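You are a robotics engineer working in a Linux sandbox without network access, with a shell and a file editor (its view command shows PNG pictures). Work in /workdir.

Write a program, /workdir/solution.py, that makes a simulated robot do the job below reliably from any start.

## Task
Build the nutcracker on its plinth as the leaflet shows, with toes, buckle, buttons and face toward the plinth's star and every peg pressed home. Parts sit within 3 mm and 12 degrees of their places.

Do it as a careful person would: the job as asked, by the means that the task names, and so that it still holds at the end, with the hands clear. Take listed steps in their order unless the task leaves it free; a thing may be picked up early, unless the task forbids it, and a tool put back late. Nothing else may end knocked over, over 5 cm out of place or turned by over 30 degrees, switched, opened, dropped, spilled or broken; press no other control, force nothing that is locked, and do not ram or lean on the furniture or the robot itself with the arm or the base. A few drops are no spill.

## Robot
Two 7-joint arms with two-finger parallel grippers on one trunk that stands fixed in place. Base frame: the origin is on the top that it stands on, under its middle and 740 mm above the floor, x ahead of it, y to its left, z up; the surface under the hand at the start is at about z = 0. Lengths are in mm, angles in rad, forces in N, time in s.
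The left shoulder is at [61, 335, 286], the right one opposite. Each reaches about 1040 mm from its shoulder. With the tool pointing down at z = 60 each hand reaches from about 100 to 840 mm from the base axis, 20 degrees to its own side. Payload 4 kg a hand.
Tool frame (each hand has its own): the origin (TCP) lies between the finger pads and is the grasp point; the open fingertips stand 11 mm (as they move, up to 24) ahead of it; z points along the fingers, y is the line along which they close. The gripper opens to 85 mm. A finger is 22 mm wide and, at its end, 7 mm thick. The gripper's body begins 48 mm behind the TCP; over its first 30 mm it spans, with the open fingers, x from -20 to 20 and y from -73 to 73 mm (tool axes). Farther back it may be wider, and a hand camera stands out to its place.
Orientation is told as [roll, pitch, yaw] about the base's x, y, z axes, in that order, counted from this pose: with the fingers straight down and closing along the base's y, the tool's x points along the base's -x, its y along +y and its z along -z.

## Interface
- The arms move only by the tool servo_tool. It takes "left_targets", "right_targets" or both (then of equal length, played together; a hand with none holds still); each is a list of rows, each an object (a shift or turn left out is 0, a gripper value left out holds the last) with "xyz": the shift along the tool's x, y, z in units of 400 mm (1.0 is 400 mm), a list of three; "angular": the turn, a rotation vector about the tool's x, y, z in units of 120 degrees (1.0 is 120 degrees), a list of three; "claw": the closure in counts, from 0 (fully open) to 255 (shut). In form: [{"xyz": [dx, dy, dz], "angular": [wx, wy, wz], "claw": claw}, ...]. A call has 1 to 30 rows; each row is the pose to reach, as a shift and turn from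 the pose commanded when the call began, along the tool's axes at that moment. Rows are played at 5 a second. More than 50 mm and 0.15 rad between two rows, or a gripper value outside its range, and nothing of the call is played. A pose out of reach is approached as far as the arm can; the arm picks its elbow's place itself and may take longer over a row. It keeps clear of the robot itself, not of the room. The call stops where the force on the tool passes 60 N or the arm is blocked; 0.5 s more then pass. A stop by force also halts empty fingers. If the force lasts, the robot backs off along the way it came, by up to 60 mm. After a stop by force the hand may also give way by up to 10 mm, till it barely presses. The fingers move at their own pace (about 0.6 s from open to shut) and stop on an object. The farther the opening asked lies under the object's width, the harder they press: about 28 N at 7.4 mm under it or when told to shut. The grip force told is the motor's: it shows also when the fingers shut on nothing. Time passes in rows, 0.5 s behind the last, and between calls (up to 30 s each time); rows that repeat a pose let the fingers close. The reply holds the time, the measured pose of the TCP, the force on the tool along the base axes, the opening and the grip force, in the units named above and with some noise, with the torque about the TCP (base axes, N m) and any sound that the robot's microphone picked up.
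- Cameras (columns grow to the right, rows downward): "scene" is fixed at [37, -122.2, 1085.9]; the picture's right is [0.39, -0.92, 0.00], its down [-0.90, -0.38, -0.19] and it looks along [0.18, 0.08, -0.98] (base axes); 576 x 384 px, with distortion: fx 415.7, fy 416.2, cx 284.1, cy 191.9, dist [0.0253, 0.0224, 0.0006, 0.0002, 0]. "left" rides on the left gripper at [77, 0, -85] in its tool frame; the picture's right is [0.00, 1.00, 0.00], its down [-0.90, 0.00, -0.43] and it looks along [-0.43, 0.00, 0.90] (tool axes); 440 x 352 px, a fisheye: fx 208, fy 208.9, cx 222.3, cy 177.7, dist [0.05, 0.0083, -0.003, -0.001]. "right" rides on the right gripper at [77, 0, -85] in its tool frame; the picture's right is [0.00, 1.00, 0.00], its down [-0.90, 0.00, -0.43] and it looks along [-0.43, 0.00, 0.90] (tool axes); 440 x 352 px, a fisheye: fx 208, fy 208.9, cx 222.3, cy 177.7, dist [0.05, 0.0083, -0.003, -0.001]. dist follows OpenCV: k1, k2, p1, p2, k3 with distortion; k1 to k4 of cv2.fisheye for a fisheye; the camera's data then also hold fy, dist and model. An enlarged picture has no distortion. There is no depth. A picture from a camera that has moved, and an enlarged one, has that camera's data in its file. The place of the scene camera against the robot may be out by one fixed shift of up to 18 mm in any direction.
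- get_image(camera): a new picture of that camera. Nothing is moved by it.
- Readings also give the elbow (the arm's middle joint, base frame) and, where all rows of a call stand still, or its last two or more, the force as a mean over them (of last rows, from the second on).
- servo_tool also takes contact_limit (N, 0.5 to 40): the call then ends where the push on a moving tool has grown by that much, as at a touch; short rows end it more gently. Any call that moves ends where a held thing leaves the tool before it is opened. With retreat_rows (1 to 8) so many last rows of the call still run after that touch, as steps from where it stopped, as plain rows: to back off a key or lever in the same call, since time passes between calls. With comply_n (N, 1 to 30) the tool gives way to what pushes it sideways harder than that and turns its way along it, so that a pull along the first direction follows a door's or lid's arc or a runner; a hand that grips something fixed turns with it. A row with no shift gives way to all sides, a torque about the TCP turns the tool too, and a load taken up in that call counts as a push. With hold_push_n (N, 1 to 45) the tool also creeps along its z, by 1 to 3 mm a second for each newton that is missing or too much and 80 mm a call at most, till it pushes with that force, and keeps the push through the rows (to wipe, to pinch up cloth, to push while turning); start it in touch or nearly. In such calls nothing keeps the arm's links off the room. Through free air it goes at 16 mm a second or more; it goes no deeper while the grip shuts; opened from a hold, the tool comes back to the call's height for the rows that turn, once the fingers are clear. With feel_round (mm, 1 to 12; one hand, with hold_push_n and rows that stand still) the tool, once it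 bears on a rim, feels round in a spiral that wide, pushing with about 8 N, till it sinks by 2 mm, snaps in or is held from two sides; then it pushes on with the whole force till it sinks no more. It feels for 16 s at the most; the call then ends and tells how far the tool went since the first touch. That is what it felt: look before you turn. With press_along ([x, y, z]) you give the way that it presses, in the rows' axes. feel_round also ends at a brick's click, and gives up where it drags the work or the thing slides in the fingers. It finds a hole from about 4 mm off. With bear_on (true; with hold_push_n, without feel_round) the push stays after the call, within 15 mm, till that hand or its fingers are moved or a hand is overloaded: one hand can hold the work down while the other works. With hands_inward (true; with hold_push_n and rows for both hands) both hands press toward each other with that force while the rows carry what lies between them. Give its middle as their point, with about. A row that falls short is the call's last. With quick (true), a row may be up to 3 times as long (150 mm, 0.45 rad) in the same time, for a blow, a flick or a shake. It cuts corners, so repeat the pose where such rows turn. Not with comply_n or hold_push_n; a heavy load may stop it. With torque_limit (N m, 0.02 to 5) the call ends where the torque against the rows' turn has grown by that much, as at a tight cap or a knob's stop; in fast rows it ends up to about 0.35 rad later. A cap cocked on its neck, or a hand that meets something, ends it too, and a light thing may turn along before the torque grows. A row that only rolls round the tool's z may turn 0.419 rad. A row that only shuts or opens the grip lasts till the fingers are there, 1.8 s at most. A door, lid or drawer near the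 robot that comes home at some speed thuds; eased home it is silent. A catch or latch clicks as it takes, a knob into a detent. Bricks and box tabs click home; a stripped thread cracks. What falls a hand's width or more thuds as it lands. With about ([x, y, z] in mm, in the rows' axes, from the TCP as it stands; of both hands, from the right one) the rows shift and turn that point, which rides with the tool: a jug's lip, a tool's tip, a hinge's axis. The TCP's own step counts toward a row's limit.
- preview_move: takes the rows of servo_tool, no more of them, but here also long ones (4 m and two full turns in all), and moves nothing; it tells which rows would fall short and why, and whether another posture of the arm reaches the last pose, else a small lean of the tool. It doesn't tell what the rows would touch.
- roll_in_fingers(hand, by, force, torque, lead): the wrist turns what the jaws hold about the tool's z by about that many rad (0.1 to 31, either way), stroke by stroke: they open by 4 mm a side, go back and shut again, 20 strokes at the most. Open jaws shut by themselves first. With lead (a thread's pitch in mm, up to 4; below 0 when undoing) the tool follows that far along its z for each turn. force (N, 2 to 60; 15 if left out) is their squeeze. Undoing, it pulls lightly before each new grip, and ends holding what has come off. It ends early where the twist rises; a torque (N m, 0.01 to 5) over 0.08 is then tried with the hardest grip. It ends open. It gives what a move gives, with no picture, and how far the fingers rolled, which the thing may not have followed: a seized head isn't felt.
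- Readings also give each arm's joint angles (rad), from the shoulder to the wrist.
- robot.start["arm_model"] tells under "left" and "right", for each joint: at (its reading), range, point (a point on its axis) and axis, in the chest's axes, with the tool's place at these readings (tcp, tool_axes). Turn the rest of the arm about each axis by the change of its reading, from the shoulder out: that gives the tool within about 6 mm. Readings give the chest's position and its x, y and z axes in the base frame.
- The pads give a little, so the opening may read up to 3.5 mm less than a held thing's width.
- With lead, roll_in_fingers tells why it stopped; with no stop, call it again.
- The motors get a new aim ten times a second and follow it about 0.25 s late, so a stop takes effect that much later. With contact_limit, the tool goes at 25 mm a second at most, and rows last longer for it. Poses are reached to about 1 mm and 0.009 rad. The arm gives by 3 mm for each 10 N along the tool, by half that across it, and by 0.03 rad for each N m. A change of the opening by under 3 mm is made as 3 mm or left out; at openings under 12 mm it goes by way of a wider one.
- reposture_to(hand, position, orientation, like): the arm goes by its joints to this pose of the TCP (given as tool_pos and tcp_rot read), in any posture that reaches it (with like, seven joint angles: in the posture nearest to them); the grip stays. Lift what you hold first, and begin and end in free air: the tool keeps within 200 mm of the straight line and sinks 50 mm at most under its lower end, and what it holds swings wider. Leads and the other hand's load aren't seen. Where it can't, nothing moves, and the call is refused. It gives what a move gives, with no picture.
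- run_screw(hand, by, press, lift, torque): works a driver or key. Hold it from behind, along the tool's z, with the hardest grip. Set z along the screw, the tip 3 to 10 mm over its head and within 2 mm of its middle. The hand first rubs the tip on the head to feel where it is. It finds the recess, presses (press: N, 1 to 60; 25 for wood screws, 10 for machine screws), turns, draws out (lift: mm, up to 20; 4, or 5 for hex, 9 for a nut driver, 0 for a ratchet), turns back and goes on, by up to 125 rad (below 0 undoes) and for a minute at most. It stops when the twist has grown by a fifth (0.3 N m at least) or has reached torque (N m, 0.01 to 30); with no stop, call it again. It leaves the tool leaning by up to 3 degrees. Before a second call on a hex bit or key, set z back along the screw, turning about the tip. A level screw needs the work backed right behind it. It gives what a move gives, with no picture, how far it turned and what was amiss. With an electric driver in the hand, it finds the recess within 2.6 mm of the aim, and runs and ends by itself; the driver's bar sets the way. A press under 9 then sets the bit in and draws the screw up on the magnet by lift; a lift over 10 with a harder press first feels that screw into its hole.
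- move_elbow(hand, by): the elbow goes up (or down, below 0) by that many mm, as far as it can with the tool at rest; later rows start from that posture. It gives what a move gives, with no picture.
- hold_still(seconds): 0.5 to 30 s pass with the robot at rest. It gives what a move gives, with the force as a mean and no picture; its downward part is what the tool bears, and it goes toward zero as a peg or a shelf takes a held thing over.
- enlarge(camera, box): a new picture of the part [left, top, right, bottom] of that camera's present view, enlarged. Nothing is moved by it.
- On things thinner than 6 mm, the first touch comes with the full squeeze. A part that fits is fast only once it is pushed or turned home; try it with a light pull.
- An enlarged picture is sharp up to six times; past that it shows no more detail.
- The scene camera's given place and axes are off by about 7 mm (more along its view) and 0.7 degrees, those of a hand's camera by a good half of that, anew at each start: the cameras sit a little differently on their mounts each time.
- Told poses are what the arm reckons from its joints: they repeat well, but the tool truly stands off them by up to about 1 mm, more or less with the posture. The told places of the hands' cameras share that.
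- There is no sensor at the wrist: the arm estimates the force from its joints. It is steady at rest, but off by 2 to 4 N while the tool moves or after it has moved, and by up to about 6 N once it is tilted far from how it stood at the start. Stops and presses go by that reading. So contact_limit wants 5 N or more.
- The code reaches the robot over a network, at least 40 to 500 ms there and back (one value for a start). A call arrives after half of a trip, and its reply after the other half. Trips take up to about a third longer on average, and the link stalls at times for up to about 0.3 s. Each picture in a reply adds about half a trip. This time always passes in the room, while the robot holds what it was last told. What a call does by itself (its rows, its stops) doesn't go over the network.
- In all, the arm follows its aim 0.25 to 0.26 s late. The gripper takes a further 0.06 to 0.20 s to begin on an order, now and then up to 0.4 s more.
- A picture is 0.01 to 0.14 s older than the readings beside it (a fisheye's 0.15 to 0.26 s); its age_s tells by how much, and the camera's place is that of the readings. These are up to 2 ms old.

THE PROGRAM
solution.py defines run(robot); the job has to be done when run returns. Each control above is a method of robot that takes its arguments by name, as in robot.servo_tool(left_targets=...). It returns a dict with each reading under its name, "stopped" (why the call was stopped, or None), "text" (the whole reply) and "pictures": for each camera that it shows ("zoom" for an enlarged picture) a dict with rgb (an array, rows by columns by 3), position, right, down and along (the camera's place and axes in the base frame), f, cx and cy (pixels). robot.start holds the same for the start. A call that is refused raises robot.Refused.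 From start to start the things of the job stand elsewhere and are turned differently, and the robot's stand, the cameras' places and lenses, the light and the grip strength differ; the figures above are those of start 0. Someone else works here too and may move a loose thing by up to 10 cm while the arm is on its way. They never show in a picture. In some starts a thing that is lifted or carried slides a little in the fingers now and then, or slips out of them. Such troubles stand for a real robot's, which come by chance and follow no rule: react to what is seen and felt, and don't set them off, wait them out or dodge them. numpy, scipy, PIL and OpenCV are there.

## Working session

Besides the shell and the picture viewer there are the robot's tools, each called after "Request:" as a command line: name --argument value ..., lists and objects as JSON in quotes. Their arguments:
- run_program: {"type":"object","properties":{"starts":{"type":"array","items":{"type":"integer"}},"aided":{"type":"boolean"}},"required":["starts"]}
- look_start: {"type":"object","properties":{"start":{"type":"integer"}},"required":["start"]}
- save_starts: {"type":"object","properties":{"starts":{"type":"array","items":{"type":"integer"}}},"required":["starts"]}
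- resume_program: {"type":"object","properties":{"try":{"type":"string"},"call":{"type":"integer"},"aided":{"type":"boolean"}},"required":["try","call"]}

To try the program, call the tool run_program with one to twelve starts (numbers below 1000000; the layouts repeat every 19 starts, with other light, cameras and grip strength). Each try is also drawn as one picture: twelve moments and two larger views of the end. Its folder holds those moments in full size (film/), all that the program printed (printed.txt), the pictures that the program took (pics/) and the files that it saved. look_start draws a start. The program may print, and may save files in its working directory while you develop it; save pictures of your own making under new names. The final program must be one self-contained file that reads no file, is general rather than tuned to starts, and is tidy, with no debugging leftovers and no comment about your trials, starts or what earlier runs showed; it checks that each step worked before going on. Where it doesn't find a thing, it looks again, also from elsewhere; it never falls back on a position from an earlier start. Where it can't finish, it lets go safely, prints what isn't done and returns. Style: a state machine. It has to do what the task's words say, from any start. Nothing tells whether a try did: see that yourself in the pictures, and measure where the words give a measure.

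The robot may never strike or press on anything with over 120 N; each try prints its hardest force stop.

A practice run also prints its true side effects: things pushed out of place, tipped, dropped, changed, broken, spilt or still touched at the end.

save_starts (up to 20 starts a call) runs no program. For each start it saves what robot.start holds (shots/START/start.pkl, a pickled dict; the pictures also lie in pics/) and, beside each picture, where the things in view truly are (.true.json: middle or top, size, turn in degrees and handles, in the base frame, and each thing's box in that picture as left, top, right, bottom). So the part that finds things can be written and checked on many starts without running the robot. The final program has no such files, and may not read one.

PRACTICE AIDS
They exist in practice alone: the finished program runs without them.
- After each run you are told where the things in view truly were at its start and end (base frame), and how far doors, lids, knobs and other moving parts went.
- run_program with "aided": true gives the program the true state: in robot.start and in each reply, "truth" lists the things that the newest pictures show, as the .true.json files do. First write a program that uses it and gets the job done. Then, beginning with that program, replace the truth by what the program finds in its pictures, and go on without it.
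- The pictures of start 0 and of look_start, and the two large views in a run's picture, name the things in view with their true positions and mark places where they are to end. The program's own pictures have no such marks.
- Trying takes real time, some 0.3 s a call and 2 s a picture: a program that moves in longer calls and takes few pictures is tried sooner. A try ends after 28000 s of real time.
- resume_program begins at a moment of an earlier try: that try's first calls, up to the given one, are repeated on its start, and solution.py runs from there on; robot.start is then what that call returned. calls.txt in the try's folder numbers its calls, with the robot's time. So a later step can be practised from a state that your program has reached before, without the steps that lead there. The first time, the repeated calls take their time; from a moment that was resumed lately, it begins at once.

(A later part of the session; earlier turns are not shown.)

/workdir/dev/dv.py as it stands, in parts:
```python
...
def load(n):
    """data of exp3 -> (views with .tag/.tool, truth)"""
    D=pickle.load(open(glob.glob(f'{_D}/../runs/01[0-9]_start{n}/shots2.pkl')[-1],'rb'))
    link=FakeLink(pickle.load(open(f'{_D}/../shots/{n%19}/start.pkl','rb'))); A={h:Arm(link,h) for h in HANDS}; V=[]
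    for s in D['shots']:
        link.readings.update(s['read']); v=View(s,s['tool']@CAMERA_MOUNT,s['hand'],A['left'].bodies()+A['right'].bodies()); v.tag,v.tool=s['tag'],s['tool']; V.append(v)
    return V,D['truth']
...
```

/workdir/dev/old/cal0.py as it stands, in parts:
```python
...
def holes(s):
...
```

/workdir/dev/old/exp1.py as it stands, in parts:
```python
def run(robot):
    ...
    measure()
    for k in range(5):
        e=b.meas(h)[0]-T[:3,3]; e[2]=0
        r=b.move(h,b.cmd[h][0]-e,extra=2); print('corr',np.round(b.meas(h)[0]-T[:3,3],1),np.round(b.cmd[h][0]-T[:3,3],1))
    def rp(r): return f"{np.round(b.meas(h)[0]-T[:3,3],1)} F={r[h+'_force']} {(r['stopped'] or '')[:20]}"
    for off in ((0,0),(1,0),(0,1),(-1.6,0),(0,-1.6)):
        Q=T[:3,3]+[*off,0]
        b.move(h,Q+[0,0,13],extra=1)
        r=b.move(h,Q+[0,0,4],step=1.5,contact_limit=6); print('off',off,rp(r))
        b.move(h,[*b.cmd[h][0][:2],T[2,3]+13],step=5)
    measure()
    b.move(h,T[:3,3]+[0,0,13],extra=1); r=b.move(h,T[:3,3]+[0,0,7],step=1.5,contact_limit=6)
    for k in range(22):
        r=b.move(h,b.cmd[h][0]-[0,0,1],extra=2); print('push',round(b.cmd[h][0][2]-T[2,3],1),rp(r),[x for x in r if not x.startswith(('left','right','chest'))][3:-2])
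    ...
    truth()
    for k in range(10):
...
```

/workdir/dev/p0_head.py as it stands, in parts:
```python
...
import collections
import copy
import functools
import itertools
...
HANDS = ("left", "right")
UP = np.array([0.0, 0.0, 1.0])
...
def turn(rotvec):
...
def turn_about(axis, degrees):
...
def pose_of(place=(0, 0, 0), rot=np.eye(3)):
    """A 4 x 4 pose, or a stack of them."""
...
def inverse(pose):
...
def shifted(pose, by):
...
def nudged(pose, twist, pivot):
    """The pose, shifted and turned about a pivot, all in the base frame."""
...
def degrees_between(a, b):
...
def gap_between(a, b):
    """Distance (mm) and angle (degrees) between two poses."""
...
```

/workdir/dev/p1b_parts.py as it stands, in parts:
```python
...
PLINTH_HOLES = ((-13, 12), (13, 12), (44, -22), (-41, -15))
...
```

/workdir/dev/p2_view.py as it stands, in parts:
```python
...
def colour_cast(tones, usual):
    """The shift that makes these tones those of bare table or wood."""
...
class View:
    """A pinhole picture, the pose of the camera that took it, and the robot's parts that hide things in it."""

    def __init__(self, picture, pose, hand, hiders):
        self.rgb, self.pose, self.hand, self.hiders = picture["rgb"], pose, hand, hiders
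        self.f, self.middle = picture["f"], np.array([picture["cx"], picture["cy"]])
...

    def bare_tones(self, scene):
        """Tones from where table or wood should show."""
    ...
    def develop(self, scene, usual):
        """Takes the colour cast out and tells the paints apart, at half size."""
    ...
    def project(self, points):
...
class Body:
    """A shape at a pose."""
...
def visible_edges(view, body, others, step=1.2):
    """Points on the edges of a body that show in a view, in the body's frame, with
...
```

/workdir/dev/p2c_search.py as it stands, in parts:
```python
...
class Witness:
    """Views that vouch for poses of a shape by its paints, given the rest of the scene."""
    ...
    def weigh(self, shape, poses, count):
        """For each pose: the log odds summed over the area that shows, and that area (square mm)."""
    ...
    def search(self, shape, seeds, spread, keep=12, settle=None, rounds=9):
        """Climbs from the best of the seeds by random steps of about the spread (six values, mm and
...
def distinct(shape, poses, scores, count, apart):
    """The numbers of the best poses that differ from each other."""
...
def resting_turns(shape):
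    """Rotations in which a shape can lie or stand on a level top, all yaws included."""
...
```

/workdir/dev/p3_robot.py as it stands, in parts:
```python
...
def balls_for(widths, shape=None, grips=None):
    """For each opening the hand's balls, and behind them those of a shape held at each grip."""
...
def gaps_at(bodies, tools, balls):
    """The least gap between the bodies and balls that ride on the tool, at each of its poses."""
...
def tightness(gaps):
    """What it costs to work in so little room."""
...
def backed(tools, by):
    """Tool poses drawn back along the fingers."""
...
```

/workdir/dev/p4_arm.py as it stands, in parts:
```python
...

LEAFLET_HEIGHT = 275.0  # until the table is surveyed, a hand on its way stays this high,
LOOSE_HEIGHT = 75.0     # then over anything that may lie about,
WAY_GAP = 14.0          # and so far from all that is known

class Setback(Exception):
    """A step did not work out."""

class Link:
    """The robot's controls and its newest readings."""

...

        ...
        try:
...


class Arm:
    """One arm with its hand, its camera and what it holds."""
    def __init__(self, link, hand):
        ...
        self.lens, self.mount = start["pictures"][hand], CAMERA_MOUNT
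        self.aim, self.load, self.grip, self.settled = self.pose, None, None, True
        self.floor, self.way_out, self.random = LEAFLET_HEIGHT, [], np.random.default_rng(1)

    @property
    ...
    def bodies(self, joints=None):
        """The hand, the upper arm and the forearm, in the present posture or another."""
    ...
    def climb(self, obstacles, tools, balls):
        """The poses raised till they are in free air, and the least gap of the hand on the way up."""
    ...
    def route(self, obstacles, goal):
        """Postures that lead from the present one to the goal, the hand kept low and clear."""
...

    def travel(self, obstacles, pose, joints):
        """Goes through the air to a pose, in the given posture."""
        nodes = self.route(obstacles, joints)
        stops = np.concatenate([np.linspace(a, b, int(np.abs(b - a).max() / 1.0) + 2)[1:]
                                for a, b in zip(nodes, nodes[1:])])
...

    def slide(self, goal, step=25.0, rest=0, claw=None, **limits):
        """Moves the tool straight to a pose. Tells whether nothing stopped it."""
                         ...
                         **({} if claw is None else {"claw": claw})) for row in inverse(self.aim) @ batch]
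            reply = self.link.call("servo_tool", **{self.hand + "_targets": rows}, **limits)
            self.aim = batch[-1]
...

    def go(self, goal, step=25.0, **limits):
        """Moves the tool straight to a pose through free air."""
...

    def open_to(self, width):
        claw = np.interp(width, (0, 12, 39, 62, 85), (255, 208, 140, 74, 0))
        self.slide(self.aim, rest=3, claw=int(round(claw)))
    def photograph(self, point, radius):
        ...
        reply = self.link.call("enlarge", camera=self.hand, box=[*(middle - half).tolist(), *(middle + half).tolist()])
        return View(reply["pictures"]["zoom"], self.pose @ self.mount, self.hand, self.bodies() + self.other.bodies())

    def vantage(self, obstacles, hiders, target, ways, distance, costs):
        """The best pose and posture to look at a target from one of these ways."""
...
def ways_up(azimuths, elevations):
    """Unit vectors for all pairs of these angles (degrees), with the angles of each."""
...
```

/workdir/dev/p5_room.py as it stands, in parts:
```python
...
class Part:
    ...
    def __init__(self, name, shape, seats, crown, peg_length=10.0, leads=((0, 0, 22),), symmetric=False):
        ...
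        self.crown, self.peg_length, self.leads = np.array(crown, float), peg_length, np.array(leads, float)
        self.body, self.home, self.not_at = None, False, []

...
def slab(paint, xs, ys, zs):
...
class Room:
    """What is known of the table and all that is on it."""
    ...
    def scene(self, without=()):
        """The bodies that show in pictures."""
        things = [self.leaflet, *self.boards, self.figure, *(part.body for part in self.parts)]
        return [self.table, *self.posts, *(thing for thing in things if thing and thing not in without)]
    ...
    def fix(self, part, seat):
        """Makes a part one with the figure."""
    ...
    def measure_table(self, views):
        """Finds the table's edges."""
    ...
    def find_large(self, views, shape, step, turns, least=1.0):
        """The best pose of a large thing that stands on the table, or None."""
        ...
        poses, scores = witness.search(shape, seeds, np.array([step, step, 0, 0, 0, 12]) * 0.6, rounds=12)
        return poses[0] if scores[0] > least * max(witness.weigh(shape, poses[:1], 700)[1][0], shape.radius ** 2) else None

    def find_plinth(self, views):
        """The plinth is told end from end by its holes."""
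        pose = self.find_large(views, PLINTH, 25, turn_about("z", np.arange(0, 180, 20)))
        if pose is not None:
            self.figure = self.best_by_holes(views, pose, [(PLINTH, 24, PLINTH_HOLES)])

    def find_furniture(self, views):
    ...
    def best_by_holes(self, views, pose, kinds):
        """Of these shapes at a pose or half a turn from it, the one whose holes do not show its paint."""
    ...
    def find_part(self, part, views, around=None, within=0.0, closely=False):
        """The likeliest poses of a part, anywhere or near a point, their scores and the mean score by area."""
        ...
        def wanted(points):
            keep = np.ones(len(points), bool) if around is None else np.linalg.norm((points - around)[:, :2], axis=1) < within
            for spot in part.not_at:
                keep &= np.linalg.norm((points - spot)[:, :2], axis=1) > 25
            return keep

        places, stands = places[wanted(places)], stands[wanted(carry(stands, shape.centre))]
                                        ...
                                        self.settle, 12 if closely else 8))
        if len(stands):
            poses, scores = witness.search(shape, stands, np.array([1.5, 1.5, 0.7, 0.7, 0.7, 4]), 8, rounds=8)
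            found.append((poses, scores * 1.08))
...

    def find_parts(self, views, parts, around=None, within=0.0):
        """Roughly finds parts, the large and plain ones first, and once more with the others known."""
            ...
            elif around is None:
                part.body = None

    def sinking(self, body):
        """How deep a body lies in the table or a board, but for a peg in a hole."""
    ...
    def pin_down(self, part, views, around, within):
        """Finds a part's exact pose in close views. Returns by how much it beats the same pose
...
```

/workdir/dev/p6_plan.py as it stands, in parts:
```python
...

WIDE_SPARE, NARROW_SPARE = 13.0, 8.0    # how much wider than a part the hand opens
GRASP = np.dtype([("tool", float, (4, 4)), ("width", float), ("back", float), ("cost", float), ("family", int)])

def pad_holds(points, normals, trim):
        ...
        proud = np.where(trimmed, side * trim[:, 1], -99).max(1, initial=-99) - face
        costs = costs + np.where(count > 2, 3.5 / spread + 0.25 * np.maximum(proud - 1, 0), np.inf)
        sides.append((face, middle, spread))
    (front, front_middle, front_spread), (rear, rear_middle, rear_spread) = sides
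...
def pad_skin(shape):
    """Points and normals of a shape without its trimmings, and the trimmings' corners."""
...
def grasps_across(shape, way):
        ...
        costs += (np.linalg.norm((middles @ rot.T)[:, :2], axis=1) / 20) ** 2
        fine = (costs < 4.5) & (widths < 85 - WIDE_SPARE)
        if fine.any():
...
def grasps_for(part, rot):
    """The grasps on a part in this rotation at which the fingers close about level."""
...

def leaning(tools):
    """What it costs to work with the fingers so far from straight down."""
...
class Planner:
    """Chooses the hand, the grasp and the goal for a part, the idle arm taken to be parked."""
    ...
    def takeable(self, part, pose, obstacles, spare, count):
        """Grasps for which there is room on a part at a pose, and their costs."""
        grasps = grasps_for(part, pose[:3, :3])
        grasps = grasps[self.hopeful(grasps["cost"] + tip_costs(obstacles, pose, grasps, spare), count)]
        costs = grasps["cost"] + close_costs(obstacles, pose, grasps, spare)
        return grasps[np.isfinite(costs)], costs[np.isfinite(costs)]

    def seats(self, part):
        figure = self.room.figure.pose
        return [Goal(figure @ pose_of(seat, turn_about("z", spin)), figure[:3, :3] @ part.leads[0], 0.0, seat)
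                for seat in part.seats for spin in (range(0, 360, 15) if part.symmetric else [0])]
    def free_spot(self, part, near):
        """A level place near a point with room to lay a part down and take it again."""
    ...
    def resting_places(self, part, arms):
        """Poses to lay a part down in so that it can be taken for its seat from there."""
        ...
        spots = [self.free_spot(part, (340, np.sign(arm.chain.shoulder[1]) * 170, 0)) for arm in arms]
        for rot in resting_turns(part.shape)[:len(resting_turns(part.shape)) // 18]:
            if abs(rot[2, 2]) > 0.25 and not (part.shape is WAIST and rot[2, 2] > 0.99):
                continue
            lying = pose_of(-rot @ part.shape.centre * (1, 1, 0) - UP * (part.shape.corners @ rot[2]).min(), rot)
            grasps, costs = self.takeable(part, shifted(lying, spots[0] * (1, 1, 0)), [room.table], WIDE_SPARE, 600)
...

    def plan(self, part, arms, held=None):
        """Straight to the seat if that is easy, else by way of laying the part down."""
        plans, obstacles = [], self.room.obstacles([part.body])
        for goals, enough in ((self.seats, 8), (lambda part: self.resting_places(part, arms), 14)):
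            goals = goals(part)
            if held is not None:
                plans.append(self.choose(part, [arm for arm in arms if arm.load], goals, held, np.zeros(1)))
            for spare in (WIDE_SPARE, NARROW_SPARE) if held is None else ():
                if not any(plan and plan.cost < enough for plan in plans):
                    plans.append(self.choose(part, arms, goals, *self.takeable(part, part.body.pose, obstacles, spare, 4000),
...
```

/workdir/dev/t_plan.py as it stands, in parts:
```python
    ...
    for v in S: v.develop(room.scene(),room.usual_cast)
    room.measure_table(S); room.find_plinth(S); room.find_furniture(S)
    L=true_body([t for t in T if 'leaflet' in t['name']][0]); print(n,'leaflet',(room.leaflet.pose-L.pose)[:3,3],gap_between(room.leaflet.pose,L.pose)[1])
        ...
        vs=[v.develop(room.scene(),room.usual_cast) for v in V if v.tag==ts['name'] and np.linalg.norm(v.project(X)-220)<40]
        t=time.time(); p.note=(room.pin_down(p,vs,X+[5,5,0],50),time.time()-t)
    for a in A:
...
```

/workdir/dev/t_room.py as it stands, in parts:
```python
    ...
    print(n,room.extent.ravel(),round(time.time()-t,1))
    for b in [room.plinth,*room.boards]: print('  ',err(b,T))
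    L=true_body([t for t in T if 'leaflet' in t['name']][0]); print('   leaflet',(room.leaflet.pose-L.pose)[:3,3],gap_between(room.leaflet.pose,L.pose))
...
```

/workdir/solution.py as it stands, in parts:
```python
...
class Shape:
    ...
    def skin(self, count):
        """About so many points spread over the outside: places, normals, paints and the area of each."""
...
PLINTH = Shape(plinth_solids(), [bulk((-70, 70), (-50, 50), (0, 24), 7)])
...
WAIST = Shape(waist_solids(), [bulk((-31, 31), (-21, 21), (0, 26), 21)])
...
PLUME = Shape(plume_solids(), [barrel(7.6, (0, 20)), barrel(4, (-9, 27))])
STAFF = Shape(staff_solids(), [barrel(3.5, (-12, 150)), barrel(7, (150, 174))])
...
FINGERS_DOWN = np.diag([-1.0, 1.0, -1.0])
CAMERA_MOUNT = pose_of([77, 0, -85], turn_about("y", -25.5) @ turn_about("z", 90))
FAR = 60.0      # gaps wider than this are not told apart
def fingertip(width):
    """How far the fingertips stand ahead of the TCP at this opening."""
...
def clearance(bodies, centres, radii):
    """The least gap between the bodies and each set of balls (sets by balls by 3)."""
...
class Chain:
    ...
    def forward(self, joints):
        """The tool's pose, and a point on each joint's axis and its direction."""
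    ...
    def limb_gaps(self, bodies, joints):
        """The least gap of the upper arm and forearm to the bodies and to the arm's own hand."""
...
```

```bash
cd /workdir/dev; python3 - <<'E'
s=open('p6_plan.py').read()
s=s.replace('''WIDE_SPARE, NARROW_SPARE = 13.0, 8.0 ''','''WIDE_SPARE, NARROW_SPARE = 13.0, 9.0 ''')
s=s.replace('''("cost", float), ("family", int)])''','''("cost", float), ("aside", float),
                  ("family", int)])''')
s=s.replace('''        costs = costs + np.where(count > 2, 3.5 / spread + 0.25 * np.maximum(proud - 1, 0), np.inf)
''','''        shallow = np.maximum(4 - np.sum(touch * inside, 1) / (count + 1e-9), 0)
        costs = costs + np.where(count > 2, 3.5 / (spread + 0.7) + 0.25 * np.maximum(proud - 1, 0) + 0.25 * shallow, np.inf)
''')
s=s.replace("fine = (costs < 4.5)","fine = (costs < 5)")
s=s.replace('''        """Grasps for which there is room on a part at a pose, and their costs."""
        grasps = grasps_for(part, pose[:3, :3])
''','''        """Grasps for which there is room on a part at a pose, and their costs.
        Where room is short, the hand may stand to one side of a part that lies."""
        grasps = grasps_for(part, pose[:3, :3])
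        if spare < WIDE_SPARE and abs(pose[2, 2]) < 0.95:
            grasps = np.tile(grasps, 3)
            grasps["aside"] = np.repeat((0, -4, 4), len(grasps) // 3)
            grasps["tool"] = shifted(grasps["tool"], grasps["tool"][:, :3, 1] * grasps["aside"][:, None])
            grasps["cost"] += np.abs(grasps["aside"]) / 4
''')
s=s.replace('''        for rot in resting_turns(part.shape)[:len(resting_turns(part.shape)) // 18]:
            if abs(rot[2, 2]) > 0.25 and not (part.shape is WAIST and rot[2, 2] > 0.99):
                continue
''','''        turns = [rot for rot in [part.body.pose[:3, :3], *resting_turns(part.shape)[:len(resting_turns(part.shape)) // 18]]
                 if abs(rot[2, 2]) < 0.3 or (part.shape is WAIST and rot[2, 2] > 0.99)]
        for rot in turns[:2 if part.symmetric else None]:
''')
s=s.replace('''def leaning(tools):''','''def grasp_held(arm):
    """The grasp in which an arm holds its load, as a list of one."""
    x, _, z = carry(arm.grip, pad_skin(arm.load)[0]).T
    back = fingertip(arm.width) + 12 - z[np.abs(x) < 16].min(initial=0)
    return np.array([(inverse(arm.grip), arm.held_width, back, 0, 0, 0)], GRASP)


def leaning(tools):''')
s=s.replace('''    def plan(self, part, arms, held=None):
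        """Straight to the seat if that is easy, else by way of laying the part down."""
        plans, obstacles = [], self.room.obstacles([part.body])
        for goals, enough in ((self.seats, 8), (lambda part: self.resting_places(part, arms), 14)):
            goals = goals(part)
            if held is not None:
                plans.append(self.choose(part, [arm for arm in arms if arm.load], goals, held, np.zeros(1)))
            for spare in (WIDE_SPARE, NARROW_SPARE) if held is None else ():
''','''    def plan(self, part, arms):
        """Straight to the seat if that is easy, else by way of laying the part down."""
        plans, obstacles, holding = [], self.room.obstacles([part.body]), [arm for arm in arms if arm.load]
        for direct, enough in ((True, 8), (False, 14)):
            goals = self.seats(part) if direct else self.resting_places(part, arms)
            if holding:
                plans.append(self.choose(part, holding, goals, grasp_held(holding[0]), np.zeros(1)))
            for spare in () if holding else (WIDE_SPARE, NARROW_SPARE):
''')
s+='''
    def pressing(self, part, arm):
        """The tool's pose with its shut fingertips on a part's crown, that in free air above, and the postures."""
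        turns = (turn_about("z", np.arange(0, 360, 15))[:, None] @ turn_about("y", [0, -15, 15]) @ FINGERS_DOWN)
        turns = turns.reshape(-1, 3, 3)
        tips = turns @ (0, 3.5 if part.shape in (PLUME, STAFF) else 0, fingertip(0))
        inner = pose_of(carry(part.body.pose, part.crown) - tips, turns)
        obstacles, balls = self.room.obstacles([part.body]), balls_for(np.zeros(len(inner)))
        around = obstacles + arm.other.bodies(arm.other.parked[1])
        outer, gaps = arm.climb(around + [part.body], shifted(inner, UP * 15), balls)
        joints, costs = arm.postures(around, inner, outer)
        costs += (tightness(np.minimum(gaps, gaps_at(obstacles, shifted(inner, -UP * 6), balls) + 3))
                  + 60 * leaning(inner) + 0.15 * np.abs(joints[:, 1] - arm.joints).sum(1))
        best = costs.argmin()
        return costs[best], inner[best], outer[best], joints[best]
'''
open('p6_plan.py','w').write(s)

s=open('p4_arm.py').read()
s=s.replace('''        self.aim, self.load, self.grip, self.settled = self.pose, None, None, True
        self.floor, self.way_out, self.random = LEAFLET_HEIGHT, [], np.random.default_rng(1)
''','''        self.aim, self.settled, self.way_back = self.pose, True, []
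        self.load, self.grip, self.held_width = None, None, 0.0
        self.floor, self.parked, self.random = LEAFLET_HEIGHT, None, np.random.default_rng(1)
''')
s=s.replace('''    def travel(self, obstacles, pose, joints):
        """Goes through the air to a pose, in the given posture."""
        nodes = self.route(obstacles, joints)
''','''    def travel(self, nodes, pose):
        """Goes through the air along a route that ends at this pose."""
''')
s=s.replace('''    def open_to(self, width):
''','''    def enter(self, goal, step=5.0):
        """Moves gently among things, and remembers the way back."""
        self.way_back.append(self.aim)
        self.go(goal, step, contact_limit=9)

    def withdraw(self):
        while self.way_back:
            self.slide(self.way_back.pop(), 12)

    def relax(self):
        """Stops pushing, without moving."""
        self.slide(self.pose, rest=1)

    def open_to(self, width):
''')
s=s.replace('''        return View(reply["pictures"]["zoom"], self.pose @ self.mount, self.hand, self.bodies() + self.other.bodies())''','''        return View(reply["pictures"]["zoom"], self.pose @ self.mount, self.bodies() + self.other.bodies())''')
open('p4_arm.py','w').write(s)

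s=open('p2_view.py').read()
s=s.replace('''    def __init__(self, picture, pose, hand, hiders):
        self.rgb, self.pose, self.hand, self.hiders = picture["rgb"], pose, hand, hiders''','''    def __init__(self, picture, pose, hiders):
        self.rgb, self.pose, self.hiders = picture["rgb"], pose, hiders''')
open('p2_view.py','w').write(s)
s=open('dv.py').read()
s=s.replace("s['tool']@CAMERA_MOUNT,s['hand'],A['left'].bodies()+A['right'].bodies()); v.tag,v.tool=s['tag'],s['tool']","s['tool']@CAMERA_MOUNT,A['left'].bodies()+A['right'].bodies()); v.tag,v.tool,v.hand=s['tag'],s['tool'],s['hand']")
open('dv.py','w').write(s)

s=open('p5_room.py').read()
s=s.replace("self.body, self.home, self.not_at = None, False, []","self.body, self.held, self.home, self.not_at = None, False, False, []")
s=s.replace("*(part.body for part in self.parts)]","*(part.body for part in self.parts if not part.held)]")
s=s.replace('''        if len(stands):
''','''        if part.body and around is not None:
            found.append(witness.search(shape, part.body.pose[None], np.array([2, 2, 2, 5, 5, 5]), rounds=8))
        if len(stands):
''')
s=s.replace('''    def find_plinth(self, views):
        """The plinth is told end from end by its holes."""
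        pose = self.find_large(views, PLINTH, 25, turn_about("z", np.arange(0, 180, 20)))
        if pose is not None:
            self.figure = self.best_by_holes(views, pose, [(PLINTH, 24, PLINTH_HOLES)])
''','''    def find_figure(self, views):
        """Finds the plinth with what is built on it; a bare one is told end from end by its holes."""
        shape, before, self.figure = self.figure.shape if self.figure else PLINTH, self.figure, None
        pose = self.find_large(views, shape, 25, turn_about("z", np.arange(0, 360, 20)), 0.5)
        if pose is None:
            self.figure = before
        elif shape is PLINTH:
            self.figure = self.best_by_holes(views, pose, [(PLINTH, 24, PLINTH_HOLES)])
        else:
            poses = [pose, pose @ pose_of(rot=turn_about("z", 180))]
            witness, slack = Witness(views, self.scene()), (6, 6, 0.3, 0.05, 0.05, 5)
            self.figure = max((judge(witness, self.scene(), shape, pose, slack) for pose in poses),
                              key=lambda trial: trial.score).body
        return pose is not None
''')
s=s.replace('''        return poses[0] if scores[0] > least * max(witness.weigh(shape, poses[:1], 700)[1][0], shape.radius ** 2) else None''','''        shown = witness.weigh(shape, poses[:1], 700)[1][0]
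        return poses[0] if scores[0] > least * max(shown, 7000) else None''')
s+='''
    def follow(self, part, pose, views, scene):
        """The pose of a part that should be at this one but may have slid, or None if it is not there."""
        shape, witness = part.shape, Witness(views, scene)
        trials = [judge(witness, scene, shape, pose, (2.5, 2.5, 2.5, 4, 4, 4))]
        if trials[0].share < 0.7:
            steps = np.random.default_rng(0).normal(size=(1500, 6)) * (7, 7, 7, 0.2, 0.2, 0.2)
            poses, scores = witness.search(shape, nudged(pose, steps, carry(pose, shape.centre)),
                                           np.array([3, 3, 3, 8, 8, 8]))
            trials += [judge(witness, scene, shape, other) for other in poses[distinct(shape, poses, scores, 4, 3)]]
        best = max(trials, key=lambda trial: trial.score * (1.08 if trial is trials[0] else 1))
        if best.share < 0.35 or best.quality < 0.8:
            return None
        return spun_like(best.body.pose, pose) if part.symmetric else best.body.pose

    def gauge(self, part, pose, views):
        """Fits the figure and a part at it in the same views. Returns the part's pose, or None if it is not there."""
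        scene = self.scene([self.figure, part.body])
        figure, body = Body(self.figure.shape, self.figure.pose), Body(part.shape, pose)
        hits, count = fit(views, [figure], [(4, 4, 1, 0.3, 0.3, 3)], scene + [body], (8, 5, 3, 2, 1), (1, 0.15))[0][0].sum(0)
        if hits < 0.3 * count + 20:
            raise FigureLost("the figure is not where it was")
        body.pose = self.follow(part, pose, views, scene + [figure])
        if body.pose is None:
            return None
        fit(views, [figure, body], [(1, 1, 1, 0.3, 0.3, 1), (2, 2, 2, 3, 3, 3)], scene, (2, 1, 0.6), (0.6, 0.1))
        self.figure.pose = figure.pose
        return spun_like(body.pose, pose) if part.symmetric else body.pose
'''
open('p5_room.py','w').write(s)
s=open('p0_head.py').read()
s+='''

def spun_like(pose, other):
    """The pose, spun about its own z axis to be as like the other as it can."""
    rot = pose[:3, :3].T @ other[:3, :3]
    return pose @ pose_of(rot=turn_about("z", np.degrees(np.arctan2(rot[1, 0] - rot[0, 1], rot[0, 0] + rot[1, 1]))))
'''
open('p0_head.py','w').write(s)
s=open('p4_arm.py').read()
s=s.replace('''class Link:''','''class FigureLost(Setback):
    """The plinth has to be found again."""


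class Link:''')
open('p4_arm.py','w').write(s)
for f in ('t_plan.py','t_close.py','t_room.py'):
    s=open(f).read().replace('find_plinth','find_figure').replace('room.plinth','room.figure'); open(f,'w').write(s)
E
cat > p7_job.py <<'E'


# ---------------------------------------------------------------- the job

SETBACKS_ALLOWED = 12       # for each part
SURVEY_SPOTS = ((470, 420), (470, 110), (160, 130), (160, 480))     # for the left hand; mirrored for the right
ALL_ROUND = np.arange(0, 360, 20)


class Job:
    """The state machine. Each state is a method that returns the next state, or raises a Setback."""

    def __init__(self, robot):
        self.link = Link(robot)
        self.arms = left, right = [Arm(self.link, hand) for hand in HANDS]
        left.other, right.other = right, left
        self.room = Room(self.arms)
        self.planner, self.random = Planner(self.room), np.random.default_rng(3)
        self.part, self.arm, self.plan, self.views, self.spot = None, None, None, [], None
        self.surveys = self.setbacks = self.misses = self.presses = self.clicks_before = 0
        self.calibrated = self.helping = False

    def run(self):
        state = self.survey
        while state:
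            try:
                state = state()
            except Setback as setback:
                print(f"{self.part.name if self.part else 'survey'}: {setback}")
                self.setbacks += 1
                state = functools.partial(self.recover, setback) if self.setbacks < SETBACKS_ALLOWED else None
        self.finish()

    # ---- means that the states share

    def around(self, arm):
        return self.room.obstacles() + arm.other.bodies() + arm.other.held()

    def park(self, arm):
        if gap_between(arm.pose, arm.parked[0])[0] > 5:
            self.helping = False
            arm.travel(arm.route(self.around(arm), arm.parked[1]), arm.parked[0])

    def travel(self, arm, pose, joints, later=()):
        """Moves an arm through the air. An idle arm that is in its way, now or in later postures, goes first."""
        other, postures = arm.other, np.array([joints, *later])
        if not other.load and min(gaps_at(other.bodies(), arm.chain.forward(postures)[0], arm.balls()).min(),
                                  arm.chain.limb_gaps(other.bodies(), postures).min() + 15) < 30:
            self.park(other)
        try:
            nodes = arm.route(self.around(arm), joints)
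        except Setback:
            if other.load:
                raise
            self.park(other)
            nodes = arm.route(self.around(arm), joints)
        arm.travel(nodes, pose)

    def photograph(self, arm, point, radius):
        return arm.photograph(point, radius).develop(self.room.scene() + arm.held() + arm.other.held(),
                                                     self.room.usual_cast)

    def station(self, arm, point, distance, ways, costs, subject=None, others=None):
        """Brings an arm's camera to look at a point, from the best of these ways."""
        room, parked = self.room, arm.other.bodies(arm.other.parked[1])
        hiders = room.obstacles([room.table, subject]) + (others or arm.other.bodies())
        obstacles = room.obstacles() + (others or (arm.other.bodies() + arm.other.held() if arm.other.load else parked))
        self.travel(arm, *arm.vantage(obstacles, hiders, np.asarray(point, float), ways, distance, costs))

    def look(self, arm, point, radius, distance, elevation, unlike=(), subject=None, along=None):
        """A picture of a point from about this elevation, from another side than the views it is to be unlike."""
        ways, _, elevations = ways_up(ALL_ROUND, np.clip(elevation + np.array([-10, 0, 10, 25]), 15, 88))
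        costs = np.abs(elevations - elevation) / 20 + self.random.random(len(ways)) * 0.2
        for view in unlike:
            costs += np.maximum(65 - degrees_between(ways, view.eye - point), 0) / 12
        if along is not None:
            costs -= 2.5 * np.abs(ways @ along)
        self.station(arm, point, distance, ways, costs, subject)
        return self.photograph(arm, point, radius)

    def looks(self, arm, wishes):
        """The pictures of as many of these looks as can be had."""
        views = []
        for point, *wish in wishes:
            alike = [view for view in views if np.linalg.norm(view.project(np.array(point, float)) - view.middle) < 30]
            with contextlib.suppress(Setback):
                views.append(self.look(arm, np.array(point, float), *wish, alike))
        return views

    def arm_for(self, point):
        return self.arms[int(point[1] < 0)]

    def calibrate(self, arm):
        """Finds how the camera sits on its hand, from views of the plinth."""
        figure = self.room.figure
        views = self.looks(arm, [(figure.centre, 100, 240, elevation) for elevation in (50, 50, 85, 50)])
        plinth = Body(figure.shape, figure.pose)
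        found, _, twist = fit(views, [plinth], [(5, 5, 1, 0.1, 0.1, 2)], self.room.scene([figure]),
                              (12, 8, 5, 3, 2, 1, 0.6), mount_slack=(5, 0.6)) if len(views) > 2 else ([], 0, 0)
        if len(views) < 3 or np.any(found[0, :, 0] < 0.4 * found[0, :, 1]):
            raise FigureLost("the plinth does not show as it should")
        arm.mount, figure.pose = arm.mount @ pose_of(twist[:3], turn(twist[3:])), plinth.pose

    def goal(self, lead=(0, 0, 0)):
        """The tool's pose that puts the held part this far from its seat."""
        return self.room.figure.pose @ shifted(self.spot, lead) @ inverse(self.arm.grip)

    def offset(self, pose):
        """Where a part at this pose is, counted from its seat, and by how many degrees it is turned from it."""
        seat = self.room.figure.pose @ self.spot
        pose = spun_like(pose, seat) if self.part.symmetric else pose
        return (pose[:3, 3] - seat[:3, 3]) @ self.room.figure.pose[:3, :3], gap_between(pose, seat)[1]

    def call_helper(self, postures):
        """Brings the idle hand's camera to see the seat from the side, clear of the working arm in these postures."""
        arm, part, self.helping = self.arm, self.part, False
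        point = carry(self.room.figure.pose @ self.spot, UP * (60 if part.shape is STAFF else 8))
        ghosts = arm.bodies() + arm.held() + [body for joints in postures for body in arm.bodies(joints)]
        eye = (arm.chain.forward(postures[0])[0] @ arm.mount)[:3, 3]
        ways, _, elevations = ways_up(ALL_ROUND, (15, 25, 35, 45))
        costs = (np.abs(elevations - 25) / 20 + np.abs(degrees_between(ways, eye - point) - 90) / 25
                 + np.maximum(ways[:, 1] * np.sign(arm.chain.shoulder[1]), 0))
        for distance in (280, 360):
            with contextlib.suppress(Setback):
                self.station(arm.other, point, distance, ways, costs, self.room.figure, ghosts)
                self.helping = True
                return

    def gauge(self, pose):
        """The pose of the part, expected at this one near its seat, as both cameras show it with the figure."""
        seat = self.room.figure.pose @ self.spot
        ends = np.concatenate([carry(pose, self.part.shape.corners), carry(seat, [(0, 0, -35)])])
        point = (ends.min(0) + ends.max(0)) / 2
        radius = np.linalg.norm(ends - point, axis=1).max() + 20
        views = [self.photograph(arm, point, radius) for arm in (self.arm, self.arm.other)[:1 + self.helping]]
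        return self.room.gauge(self.part, pose, views)

    def gauge_held(self):
        """Measures the held part at the figure. Returns by how much it has moved in the hand (mm, degrees)."""
        arm = self.arm
        pose = self.gauge(arm.pose @ arm.grip)
        if pose is None:
            raise Setback("it does not show in the hand")
        before, arm.grip = arm.grip, inverse(arm.pose) @ pose
        return gap_between(*(grip @ pose_of(self.part.shape.centre) for grip in (before, arm.grip)))

    def let_go(self):
        """Opens the hand and leaves the part where it is."""
        arm, part = self.arm, self.part
        grasp = grasp_held(arm)[0]
        arm.relax()
        part.body, part.held, arm.load = arm.held()[0], False, None
        away = backed(arm.aim, grasp["back"] + 10)
        arm.way_back = [arm.climb(self.around(arm), away[None], balls_for([grasp["width"] + NARROW_SPARE]))[0][0], away]
        arm.open_to(grasp["width"] + NARROW_SPARE)
        arm.withdraw()

    # ---- states

    def survey(self):
        """Looks over the whole table and finds all that is on it."""
        room, first = self.room, not self.room.figure
        sides = [(arm, np.array([1, np.sign(arm.chain.shoulder[1]), 1])) for arm in self.arms]
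        for arm, side in sides:
            ways = ways_up((150, 180, 210), (70, 80))[0]
            arm.parked = arm.parked or arm.vantage(room.obstacles(), [], side * (330, 400, 0), ways, 520, np.zeros(6))
        views, self.surveys, self.helping = [], self.surveys + 1, False
        for arm, side in sides:
            spots = np.c_[SURVEY_SPOTS, np.zeros(4)] + self.random.normal(0, 40, (4, 3)) * (1, 1, 0) * (self.surveys > 1)
            views += self.looks(arm, [(spot * side, 270, 480, 78 if self.surveys % 2 else 62) for spot in spots])
        if first and views:
            middle = [slab("table", (80, 420), (-480, 480), (-30, 0))]
            room.usual_cast = colour_cast(np.concatenate([view.bare_tones(middle) for view in views]), np.zeros(3))
            room.measure_table([view.develop(room.scene(), room.usual_cast) for view in views])
        if not views or not room.find_figure(views):
            raise FigureLost("the plinth was not found")
        room.find_furniture(views)
        if not room.leaflet or len(room.boards) < 2:
            raise FigureLost("the boards and the leaflet were not all found")
        loose = [part for part in room.parts if not part.home and not part.held]
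        for arm in self.arms:
            arm.floor = min(arm.floor, STAFF_HEIGHT)
        for board in room.boards:
            views += self.looks(self.arm_for(board.centre), [(board.centre * (1, 1, 0) + UP * 40, 190, 400, 52)] * 2)
        room.find_parts(views, loose)
        if room.parts[-1].body or room.parts[-1].held:
            for arm in self.arms:
                arm.floor = LOOSE_HEIGHT
        if not self.calibrated:
            for arm in self.arms[::-1]:
                self.calibrate(arm)
            room.refit_boards(self.looks_at_boards())
            self.calibrated = True
        return self.choose

    def choose(self):
        """Takes up the first part that is not home."""
        part = next((part for part in self.room.parts if not part.home), None)
        if part is not self.part:
            self.part, self.setbacks, self.misses = part, 0, 0
        return part and (self.inspect if part.held else self.locate)

    def locate(self):
        """Looks closely at the part till its pose is certain, and at what lies next to it."""
        room, part, self.helping = self.room, self.part, False
        if not part.body:
            raise Setback("it was not found")
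        centre, size = part.body.centre, part.shape.radius
        arm, distance = self.arm_for(centre), 200 + size
        self.views = [self.look(arm, centre, size + 105, distance + 30, 65, subject=part.body)]
        poses, _, quality = room.find_part(part, self.views, centre, 125)
        margin = None
        if quality > 0.5:
            part.body.pose = poses[0]
            for _ in range(3):
                front = None if part.symmetric else part.body.pose[:3, 1]
                self.views.append(self.look(arm, part.body.centre, size + 35, distance, 50, self.views, part.body, front))
                margin = room.pin_down(part, self.views, part.body.centre, 40)
                if margin is None or margin > 700:
                    break
        if margin is None:
            part.body = None
            raise Setback("it is not where it was seen")
        near = [other for other in room.parts if other is not part and not other.home and (
            not other.body or np.linalg.norm(other.body.centre - centre) < 190)]
        room.update_parts(self.views, near, centre)
        return self.pick

    def pick(self):
        """Takes the part and lifts it into free air."""
        room, part = self.room, self.part
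        plan = self.planner.plan(part, self.arms)
        arm, grasp, self.arm = plan.arm, plan.grasp, plan.arm
        arm.open_to(grasp["width"] + plan.spare)
        self.travel(arm, plan.pick.empty, plan.pick.joints[2], plan.pick.joints)
        arm.enter(backed(plan.pick.inner, grasp["back"] + 10))
        view, scene = self.photograph(arm, part.body.centre, part.shape.radius + 20), room.scene([part.body])
        pose = room.follow(part, part.body.pose, [view], scene)
        if pose is None or np.linalg.norm(carry(pose, part.shape.centre) - part.body.centre) > 5:
            raise Setback("it has moved")
        before = part.body.pose
        fit(self.views[1:] + [view, copy.copy(view)], [part.body], [(2, 2, 2, 2, 2, 2)], scene, (3, 2, 1, 0.6), (0.5, 0.1))
        part.body.pose = spun_like(part.body.pose, before) if part.symmetric else part.body.pose
        arm.enter(part.body.pose @ grasp["tool"])
        arm.open_to(0)
        if not -5 < arm.width - grasp["width"] < 3:
            arm.open_to(grasp["width"] + plan.spare)
            raise Setback("the fingers did not close on it")
        arm.load, arm.held_width, part.held = part.shape, max(arm.width + 1, grasp["width"]), True
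        arm.grip = shifted(inverse(arm.pose) @ part.body.pose, (0, 0, 0))
        arm.grip[1, 3] = inverse(grasp["tool"])[1, 3] + grasp["aside"]
        top = arm.climb(self.around(arm), arm.aim[None], arm.balls()[None])[0][0]
        arm.way_back = [top]
        arm.go(shifted(arm.aim, UP * 14), 4)
        arm.go(top, 12)
        arm.way_back = []
        return self.inspect

    def inspect(self):
        """Measures how the part sits in the hand."""
        arm, part = self.arm, self.part
        held = arm.held()[0]
        pose = self.room.follow(part, held.pose, [self.photograph(arm, held.centre, part.shape.radius + 15)],
                                self.room.scene())
        if pose is not None:
            arm.grip = inverse(arm.pose) @ pose
        return self.carry

    def carry(self):
        """Brings the part over its seat, or over a place to lay it down."""
        arm = self.arm
        self.plan = plan = self.planner.plan(self.part, self.arms)
        if plan.goal.seat:
            self.spot = inverse(self.room.figure.pose) @ plan.goal.pose
            self.call_helper(plan.place.joints)
        self.travel(arm, plan.place.loaded, plan.place.joints[1], plan.place.joints)
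        return self.align if plan.goal.seat else self.lay_down

    def lay_down(self):
        """Lays the part down to take it anew."""
        arm, inner = self.arm, self.plan.place.inner
        self.setbacks += 1
        arm.enter(shifted(inner, self.plan.goal.lead))
        arm.slide(shifted(inner, -UP * 1.5), 2, contact_limit=6)
        self.let_go()
        return self.locate

    def align(self):
        """Lowers the part to just over its seat, measuring on the way."""
        arm, figure = self.arm, self.room.figure.pose
        slid, turned = self.gauge_held()
        if slid > 6 or turned > 8 or gap_between(figure, self.room.figure.pose)[0] > 8:
            return self.carry
        for lead in self.part.leads:
            for attempt in range(3):
                arm.enter(self.goal(lead))
                self.gauge_held()
                off, turned = self.offset(arm.pose @ arm.grip)
                if np.linalg.norm(off - lead) < 2 and turned < 2:
                    break
            if lead[2] > 100:
                arm.enter(self.goal(lead))
        return self.insert

    def insert(self):
        """Feels the peg into its hole and pushes it in as far as the grip will."""
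        arm, part = self.arm, self.part
        aside = np.append(self.random.normal(0, 0.35 * min(self.misses, 3), 2), 0)
        self.clicks_before, self.presses, above = self.link.clicks, 0, self.goal(aside + UP * (part.peg_length + 4))
        arm.enter(above)
        arm.way_back.append(above)

        def entered():
            return self.offset(arm.pose @ arm.grip)[0][2] < part.peg_length - 2.2

        for _ in range(2):
            if not entered():
                arm.slide(self.goal(aside - UP * 2), 2, contact_limit=7)
        if entered():
            arm.slide(self.goal(aside - UP * 9), 2, contact_limit=18)
            arm.relax()
            if self.link.clicks == self.clicks_before:
                self.gauge_held()
        if not entered():
            self.misses += 1
            raise Setback("the peg missed its hole")
        self.let_go()
        return self.verify

    def verify(self):
        """Looks whether the part is home."""
        part = self.part
        if not self.helping:
            self.call_helper([self.arm.joints])
        pose = self.gauge(part.body.pose)
        if pose is None:
            raise Setback("it is gone from its seat")
        part.body.pose, (off, turned) = pose, self.offset(pose)
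        if np.hypot(*off[:2]) > 3.5 or turned > 12 or off[2] > part.peg_length:
            raise Setback("it does not stand in its seat")
        if off[2] > 1.0 or (self.link.clicks == self.clicks_before and not self.presses):
            return self.press
        self.room.fix(part, self.plan.goal.seat)
        return self.choose

    def press(self):
        """Presses the part home with the shut fingertips."""
        if self.presses > 2:
            raise Setback("it does not go home")
        self.presses += 1
        choices = [(*self.planner.pressing(self.part, arm), arm) for arm in (self.arm, self.arm.other)]
        cost, inner, outer, joints, arm = min(choices, key=lambda choice: choice[0] + 3 * (choice[-1] is not self.arm))
        if np.isinf(cost):
            raise Setback("there is no room to press it")
        self.arm, self.helping = arm, self.helping and arm is self.arm
        arm.open_to(0)
        self.travel(arm, outer, joints[1], joints)
        arm.enter(shifted(inner, UP * 6))
        arm.way_back.append(arm.aim)
        clicks = self.link.clicks
        for force in (20, 14, 14):
            if self.link.clicks == clicks:
                arm.slide(shifted(inner, -UP * 30), 2, contact_limit=force)
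        arm.withdraw()
        self.part.body.pose = self.room.figure.pose @ self.spot
        return self.verify

    def recover(self, setback):
        """Brings the hands back into free air and takes the work up again from what is known."""
        part = self.part
        for arm in self.arms:
            arm.withdraw()
            if arm.load and arm.width < arm.held_width - 5:
                centre = arm.held()[0].centre
                part.body.pose = shifted(part.body.pose, (centre - part.body.centre) * (1, 1, 0))
                arm.load, part.held = None, False
        return self.survey if isinstance(setback, FigureLost) or not part or not part.body else self.choose

    def finish(self):
        """Leaves the hands empty and clear, and tells what is not done."""
        for arm in self.arms:
            with contextlib.suppress(Setback):
                arm.withdraw()
                if arm.load:
                    self.put_away(arm)
                if arm.parked:
                    self.park(arm)
        undone = [part.name for part in self.room.parts if not part.home]
        print("Not done: " + ", ".join(undone) if undone else "The nutcracker is built.")

    def put_away(self, arm):
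        """Lowers what a hand holds onto a free place, just as it is held, and lets go."""
        held = arm.held()[0]
        spot = self.planner.free_spot(self.part, held.centre)
        lowest = min(carry(held.pose, held.shape.corners)[:, 2].min(), carry(arm.pose, arm.balls()[:, :3])[:, 2].min())
        inner = shifted(arm.pose, spot - (*held.centre[:2], lowest))
        outer = arm.climb(self.around(arm), inner[None], arm.balls()[None])[0]
        joints, costs = arm.postures(self.around(arm), inner[None], outer)
        if np.isfinite(costs[0]):
            self.travel(arm, outer[0], joints[0, 1])
        arm.slide(shifted(arm.aim, -UP * 400), 5, contact_limit=7)
        self.let_go()


def run(robot):
    Job(robot).run()
E
python3 - <<'E'
s=open('/workdir/dev/p7_job.py').read()
s=s.replace("            room.refit_boards(self.looks_at_boards())\n","")
s=s.replace("        arm.grip = shifted(inverse(arm.pose) @ part.body.pose, (0, 0, 0))\n","        arm.grip = inverse(arm.pose) @ part.body.pose\n")
s=s.replace('''        room.update_parts(self.views, near, centre)
''','''        room.update_about(self.views, near, centre)
''')
open('/workdir/dev/p7_job.py','w').write(s)
s=open('/workdir/dev/p5_room.py').read()
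a=s.index('    def find_parts('); b=s.index('    def sinking')
s=s[:a]+'''    def find_parts(self, views, parts):
        """Roughly finds parts, the large ones first, and each once more with the others known."""
        for part in parts:
            part.body = None
        for part in sorted(parts, key=lambda part: -part.shape.skin(200)[3]) * 2:
            poses, _, quality = self.find_part(part, views)
            part.body = Body(part.shape, poses[0]) if quality > 0.6 else None

    def update_about(self, views, parts, point):
        """Corrects the poses of the boards and of these parts from close views of a point."""
        for board in self.boards:
            if clearance([board], point[None, None], 0)[0] < FAR:
                fit([copy.copy(view) for view in views], [board], [(4, 4, 0.3, 0.02, 0.02, 1)], self.scene([board]),
                    (8, 5, 3, 2, 1), (0.5, 0.1))
        for part in parts:
            poses, _, quality = self.find_part(part, views, part.body.centre if part.body else point, 40 if part.body else 130)
            if quality > 1.5:
                trial = judge(Witness(views, self.scene([part.body])), self.scene([part.body]), part.shape, poses[0])
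                part.body = trial.body if trial.share > 0.55 else part.body

'''+s[b:]
s=s.replace('''            keep = np.ones(len(points), bool) if around is None else np.linalg.norm((points - around)[:, :2], axis=1) < within
            for spot in part.not_at:
                keep &= np.linalg.norm((points - spot)[:, :2], axis=1) > 25
            return keep
''','''            if around is not None:
                return np.linalg.norm((points - around)[:, :2], axis=1) < within
            return np.all([np.linalg.norm((points - spot)[:, :2], axis=1) > 30 for spot in [(9e3, 0, 0), *part.not_at]], 0)
''')
open('/workdir/dev/p5_room.py','w').write(s)
s=open('/workdir/dev/p7_job.py').read()
s=s.replace('''            part.body = None
            raise Setback("it is not where it was seen")''','''            part.body, part.not_at = None, part.not_at[-1:] + [centre]
            raise Setback("it is not where it was seen")''')
open('/workdir/dev/p7_job.py','w').write(s)
s=open('/workdir/dev/p4_arm.py').read()
s=s.replace('''LEAFLET_HEIGHT = 275.0  # until the table is surveyed, a hand on its way stays this high,
LOOSE_HEIGHT = 75.0     # then over anything that may lie about,
WAY_GAP = 14.0          # and so far from all that is known''','''LEAFLET_HEIGHT = 275.0  # a hand on its way stays over the leaflet till that is found,
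STAFF_HEIGHT = 205.0    # over the staff till that is found,
LOOSE_HEIGHT = 75.0     # always over anything that may lie about,
WAY_GAP = 14.0          # and so far from all that is known''')
open('/workdir/dev/p4_arm.py','w').write(s)
s=open('/workdir/dev/p0_head.py').read()
s=s.replace('import copy\n','import contextlib\nimport copy\n')
open('/workdir/dev/p0_head.py','w').write(s)
E
cat > hooks.py <<'E'


# ======== dev hooks
import time,pickle,traceback,os
np.set_printoptions(precision=1,suppress=True,linewidth=200)
_L=open('log.txt','w'); _S=dict(n=0,calls=0,job=None,t0=time.time()); _DUMP=[]
def log(*a): print(*a,file=_L,flush=True)
def _overlay(view,bodies,others=[]):
    im=view.rgb.copy()
    for b,c in zip(bodies,[(0,255,255),(255,0,255),(255,255,0)]*9):
        P=visible_edges(view,b,[o for o in bodies if o is not b]+others,2.0)[0]
        for u in view.project(carry(b.pose,P)): cv2.circle(im,(int(u[0]*16),int(u[1]*16)),9,c,-1,cv2.LINE_AA,4)
    return im
def _save(tag,views,bodies,others=[]):
    _S['n']+=1; name=f"o{_S['n']:03d}_{tag}.jpg".replace(' ','_')
    cv2.imwrite(name,np.hstack([_overlay(v,bodies,others) for v in views])[...,::-1],[1,88]); return name[:4]
def _wrap(cls,name,after=None,before=None):
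    f=getattr(cls,name)
    def g(*a,**k):
        if before: before(*a,**k)
        r=f(*a,**k)
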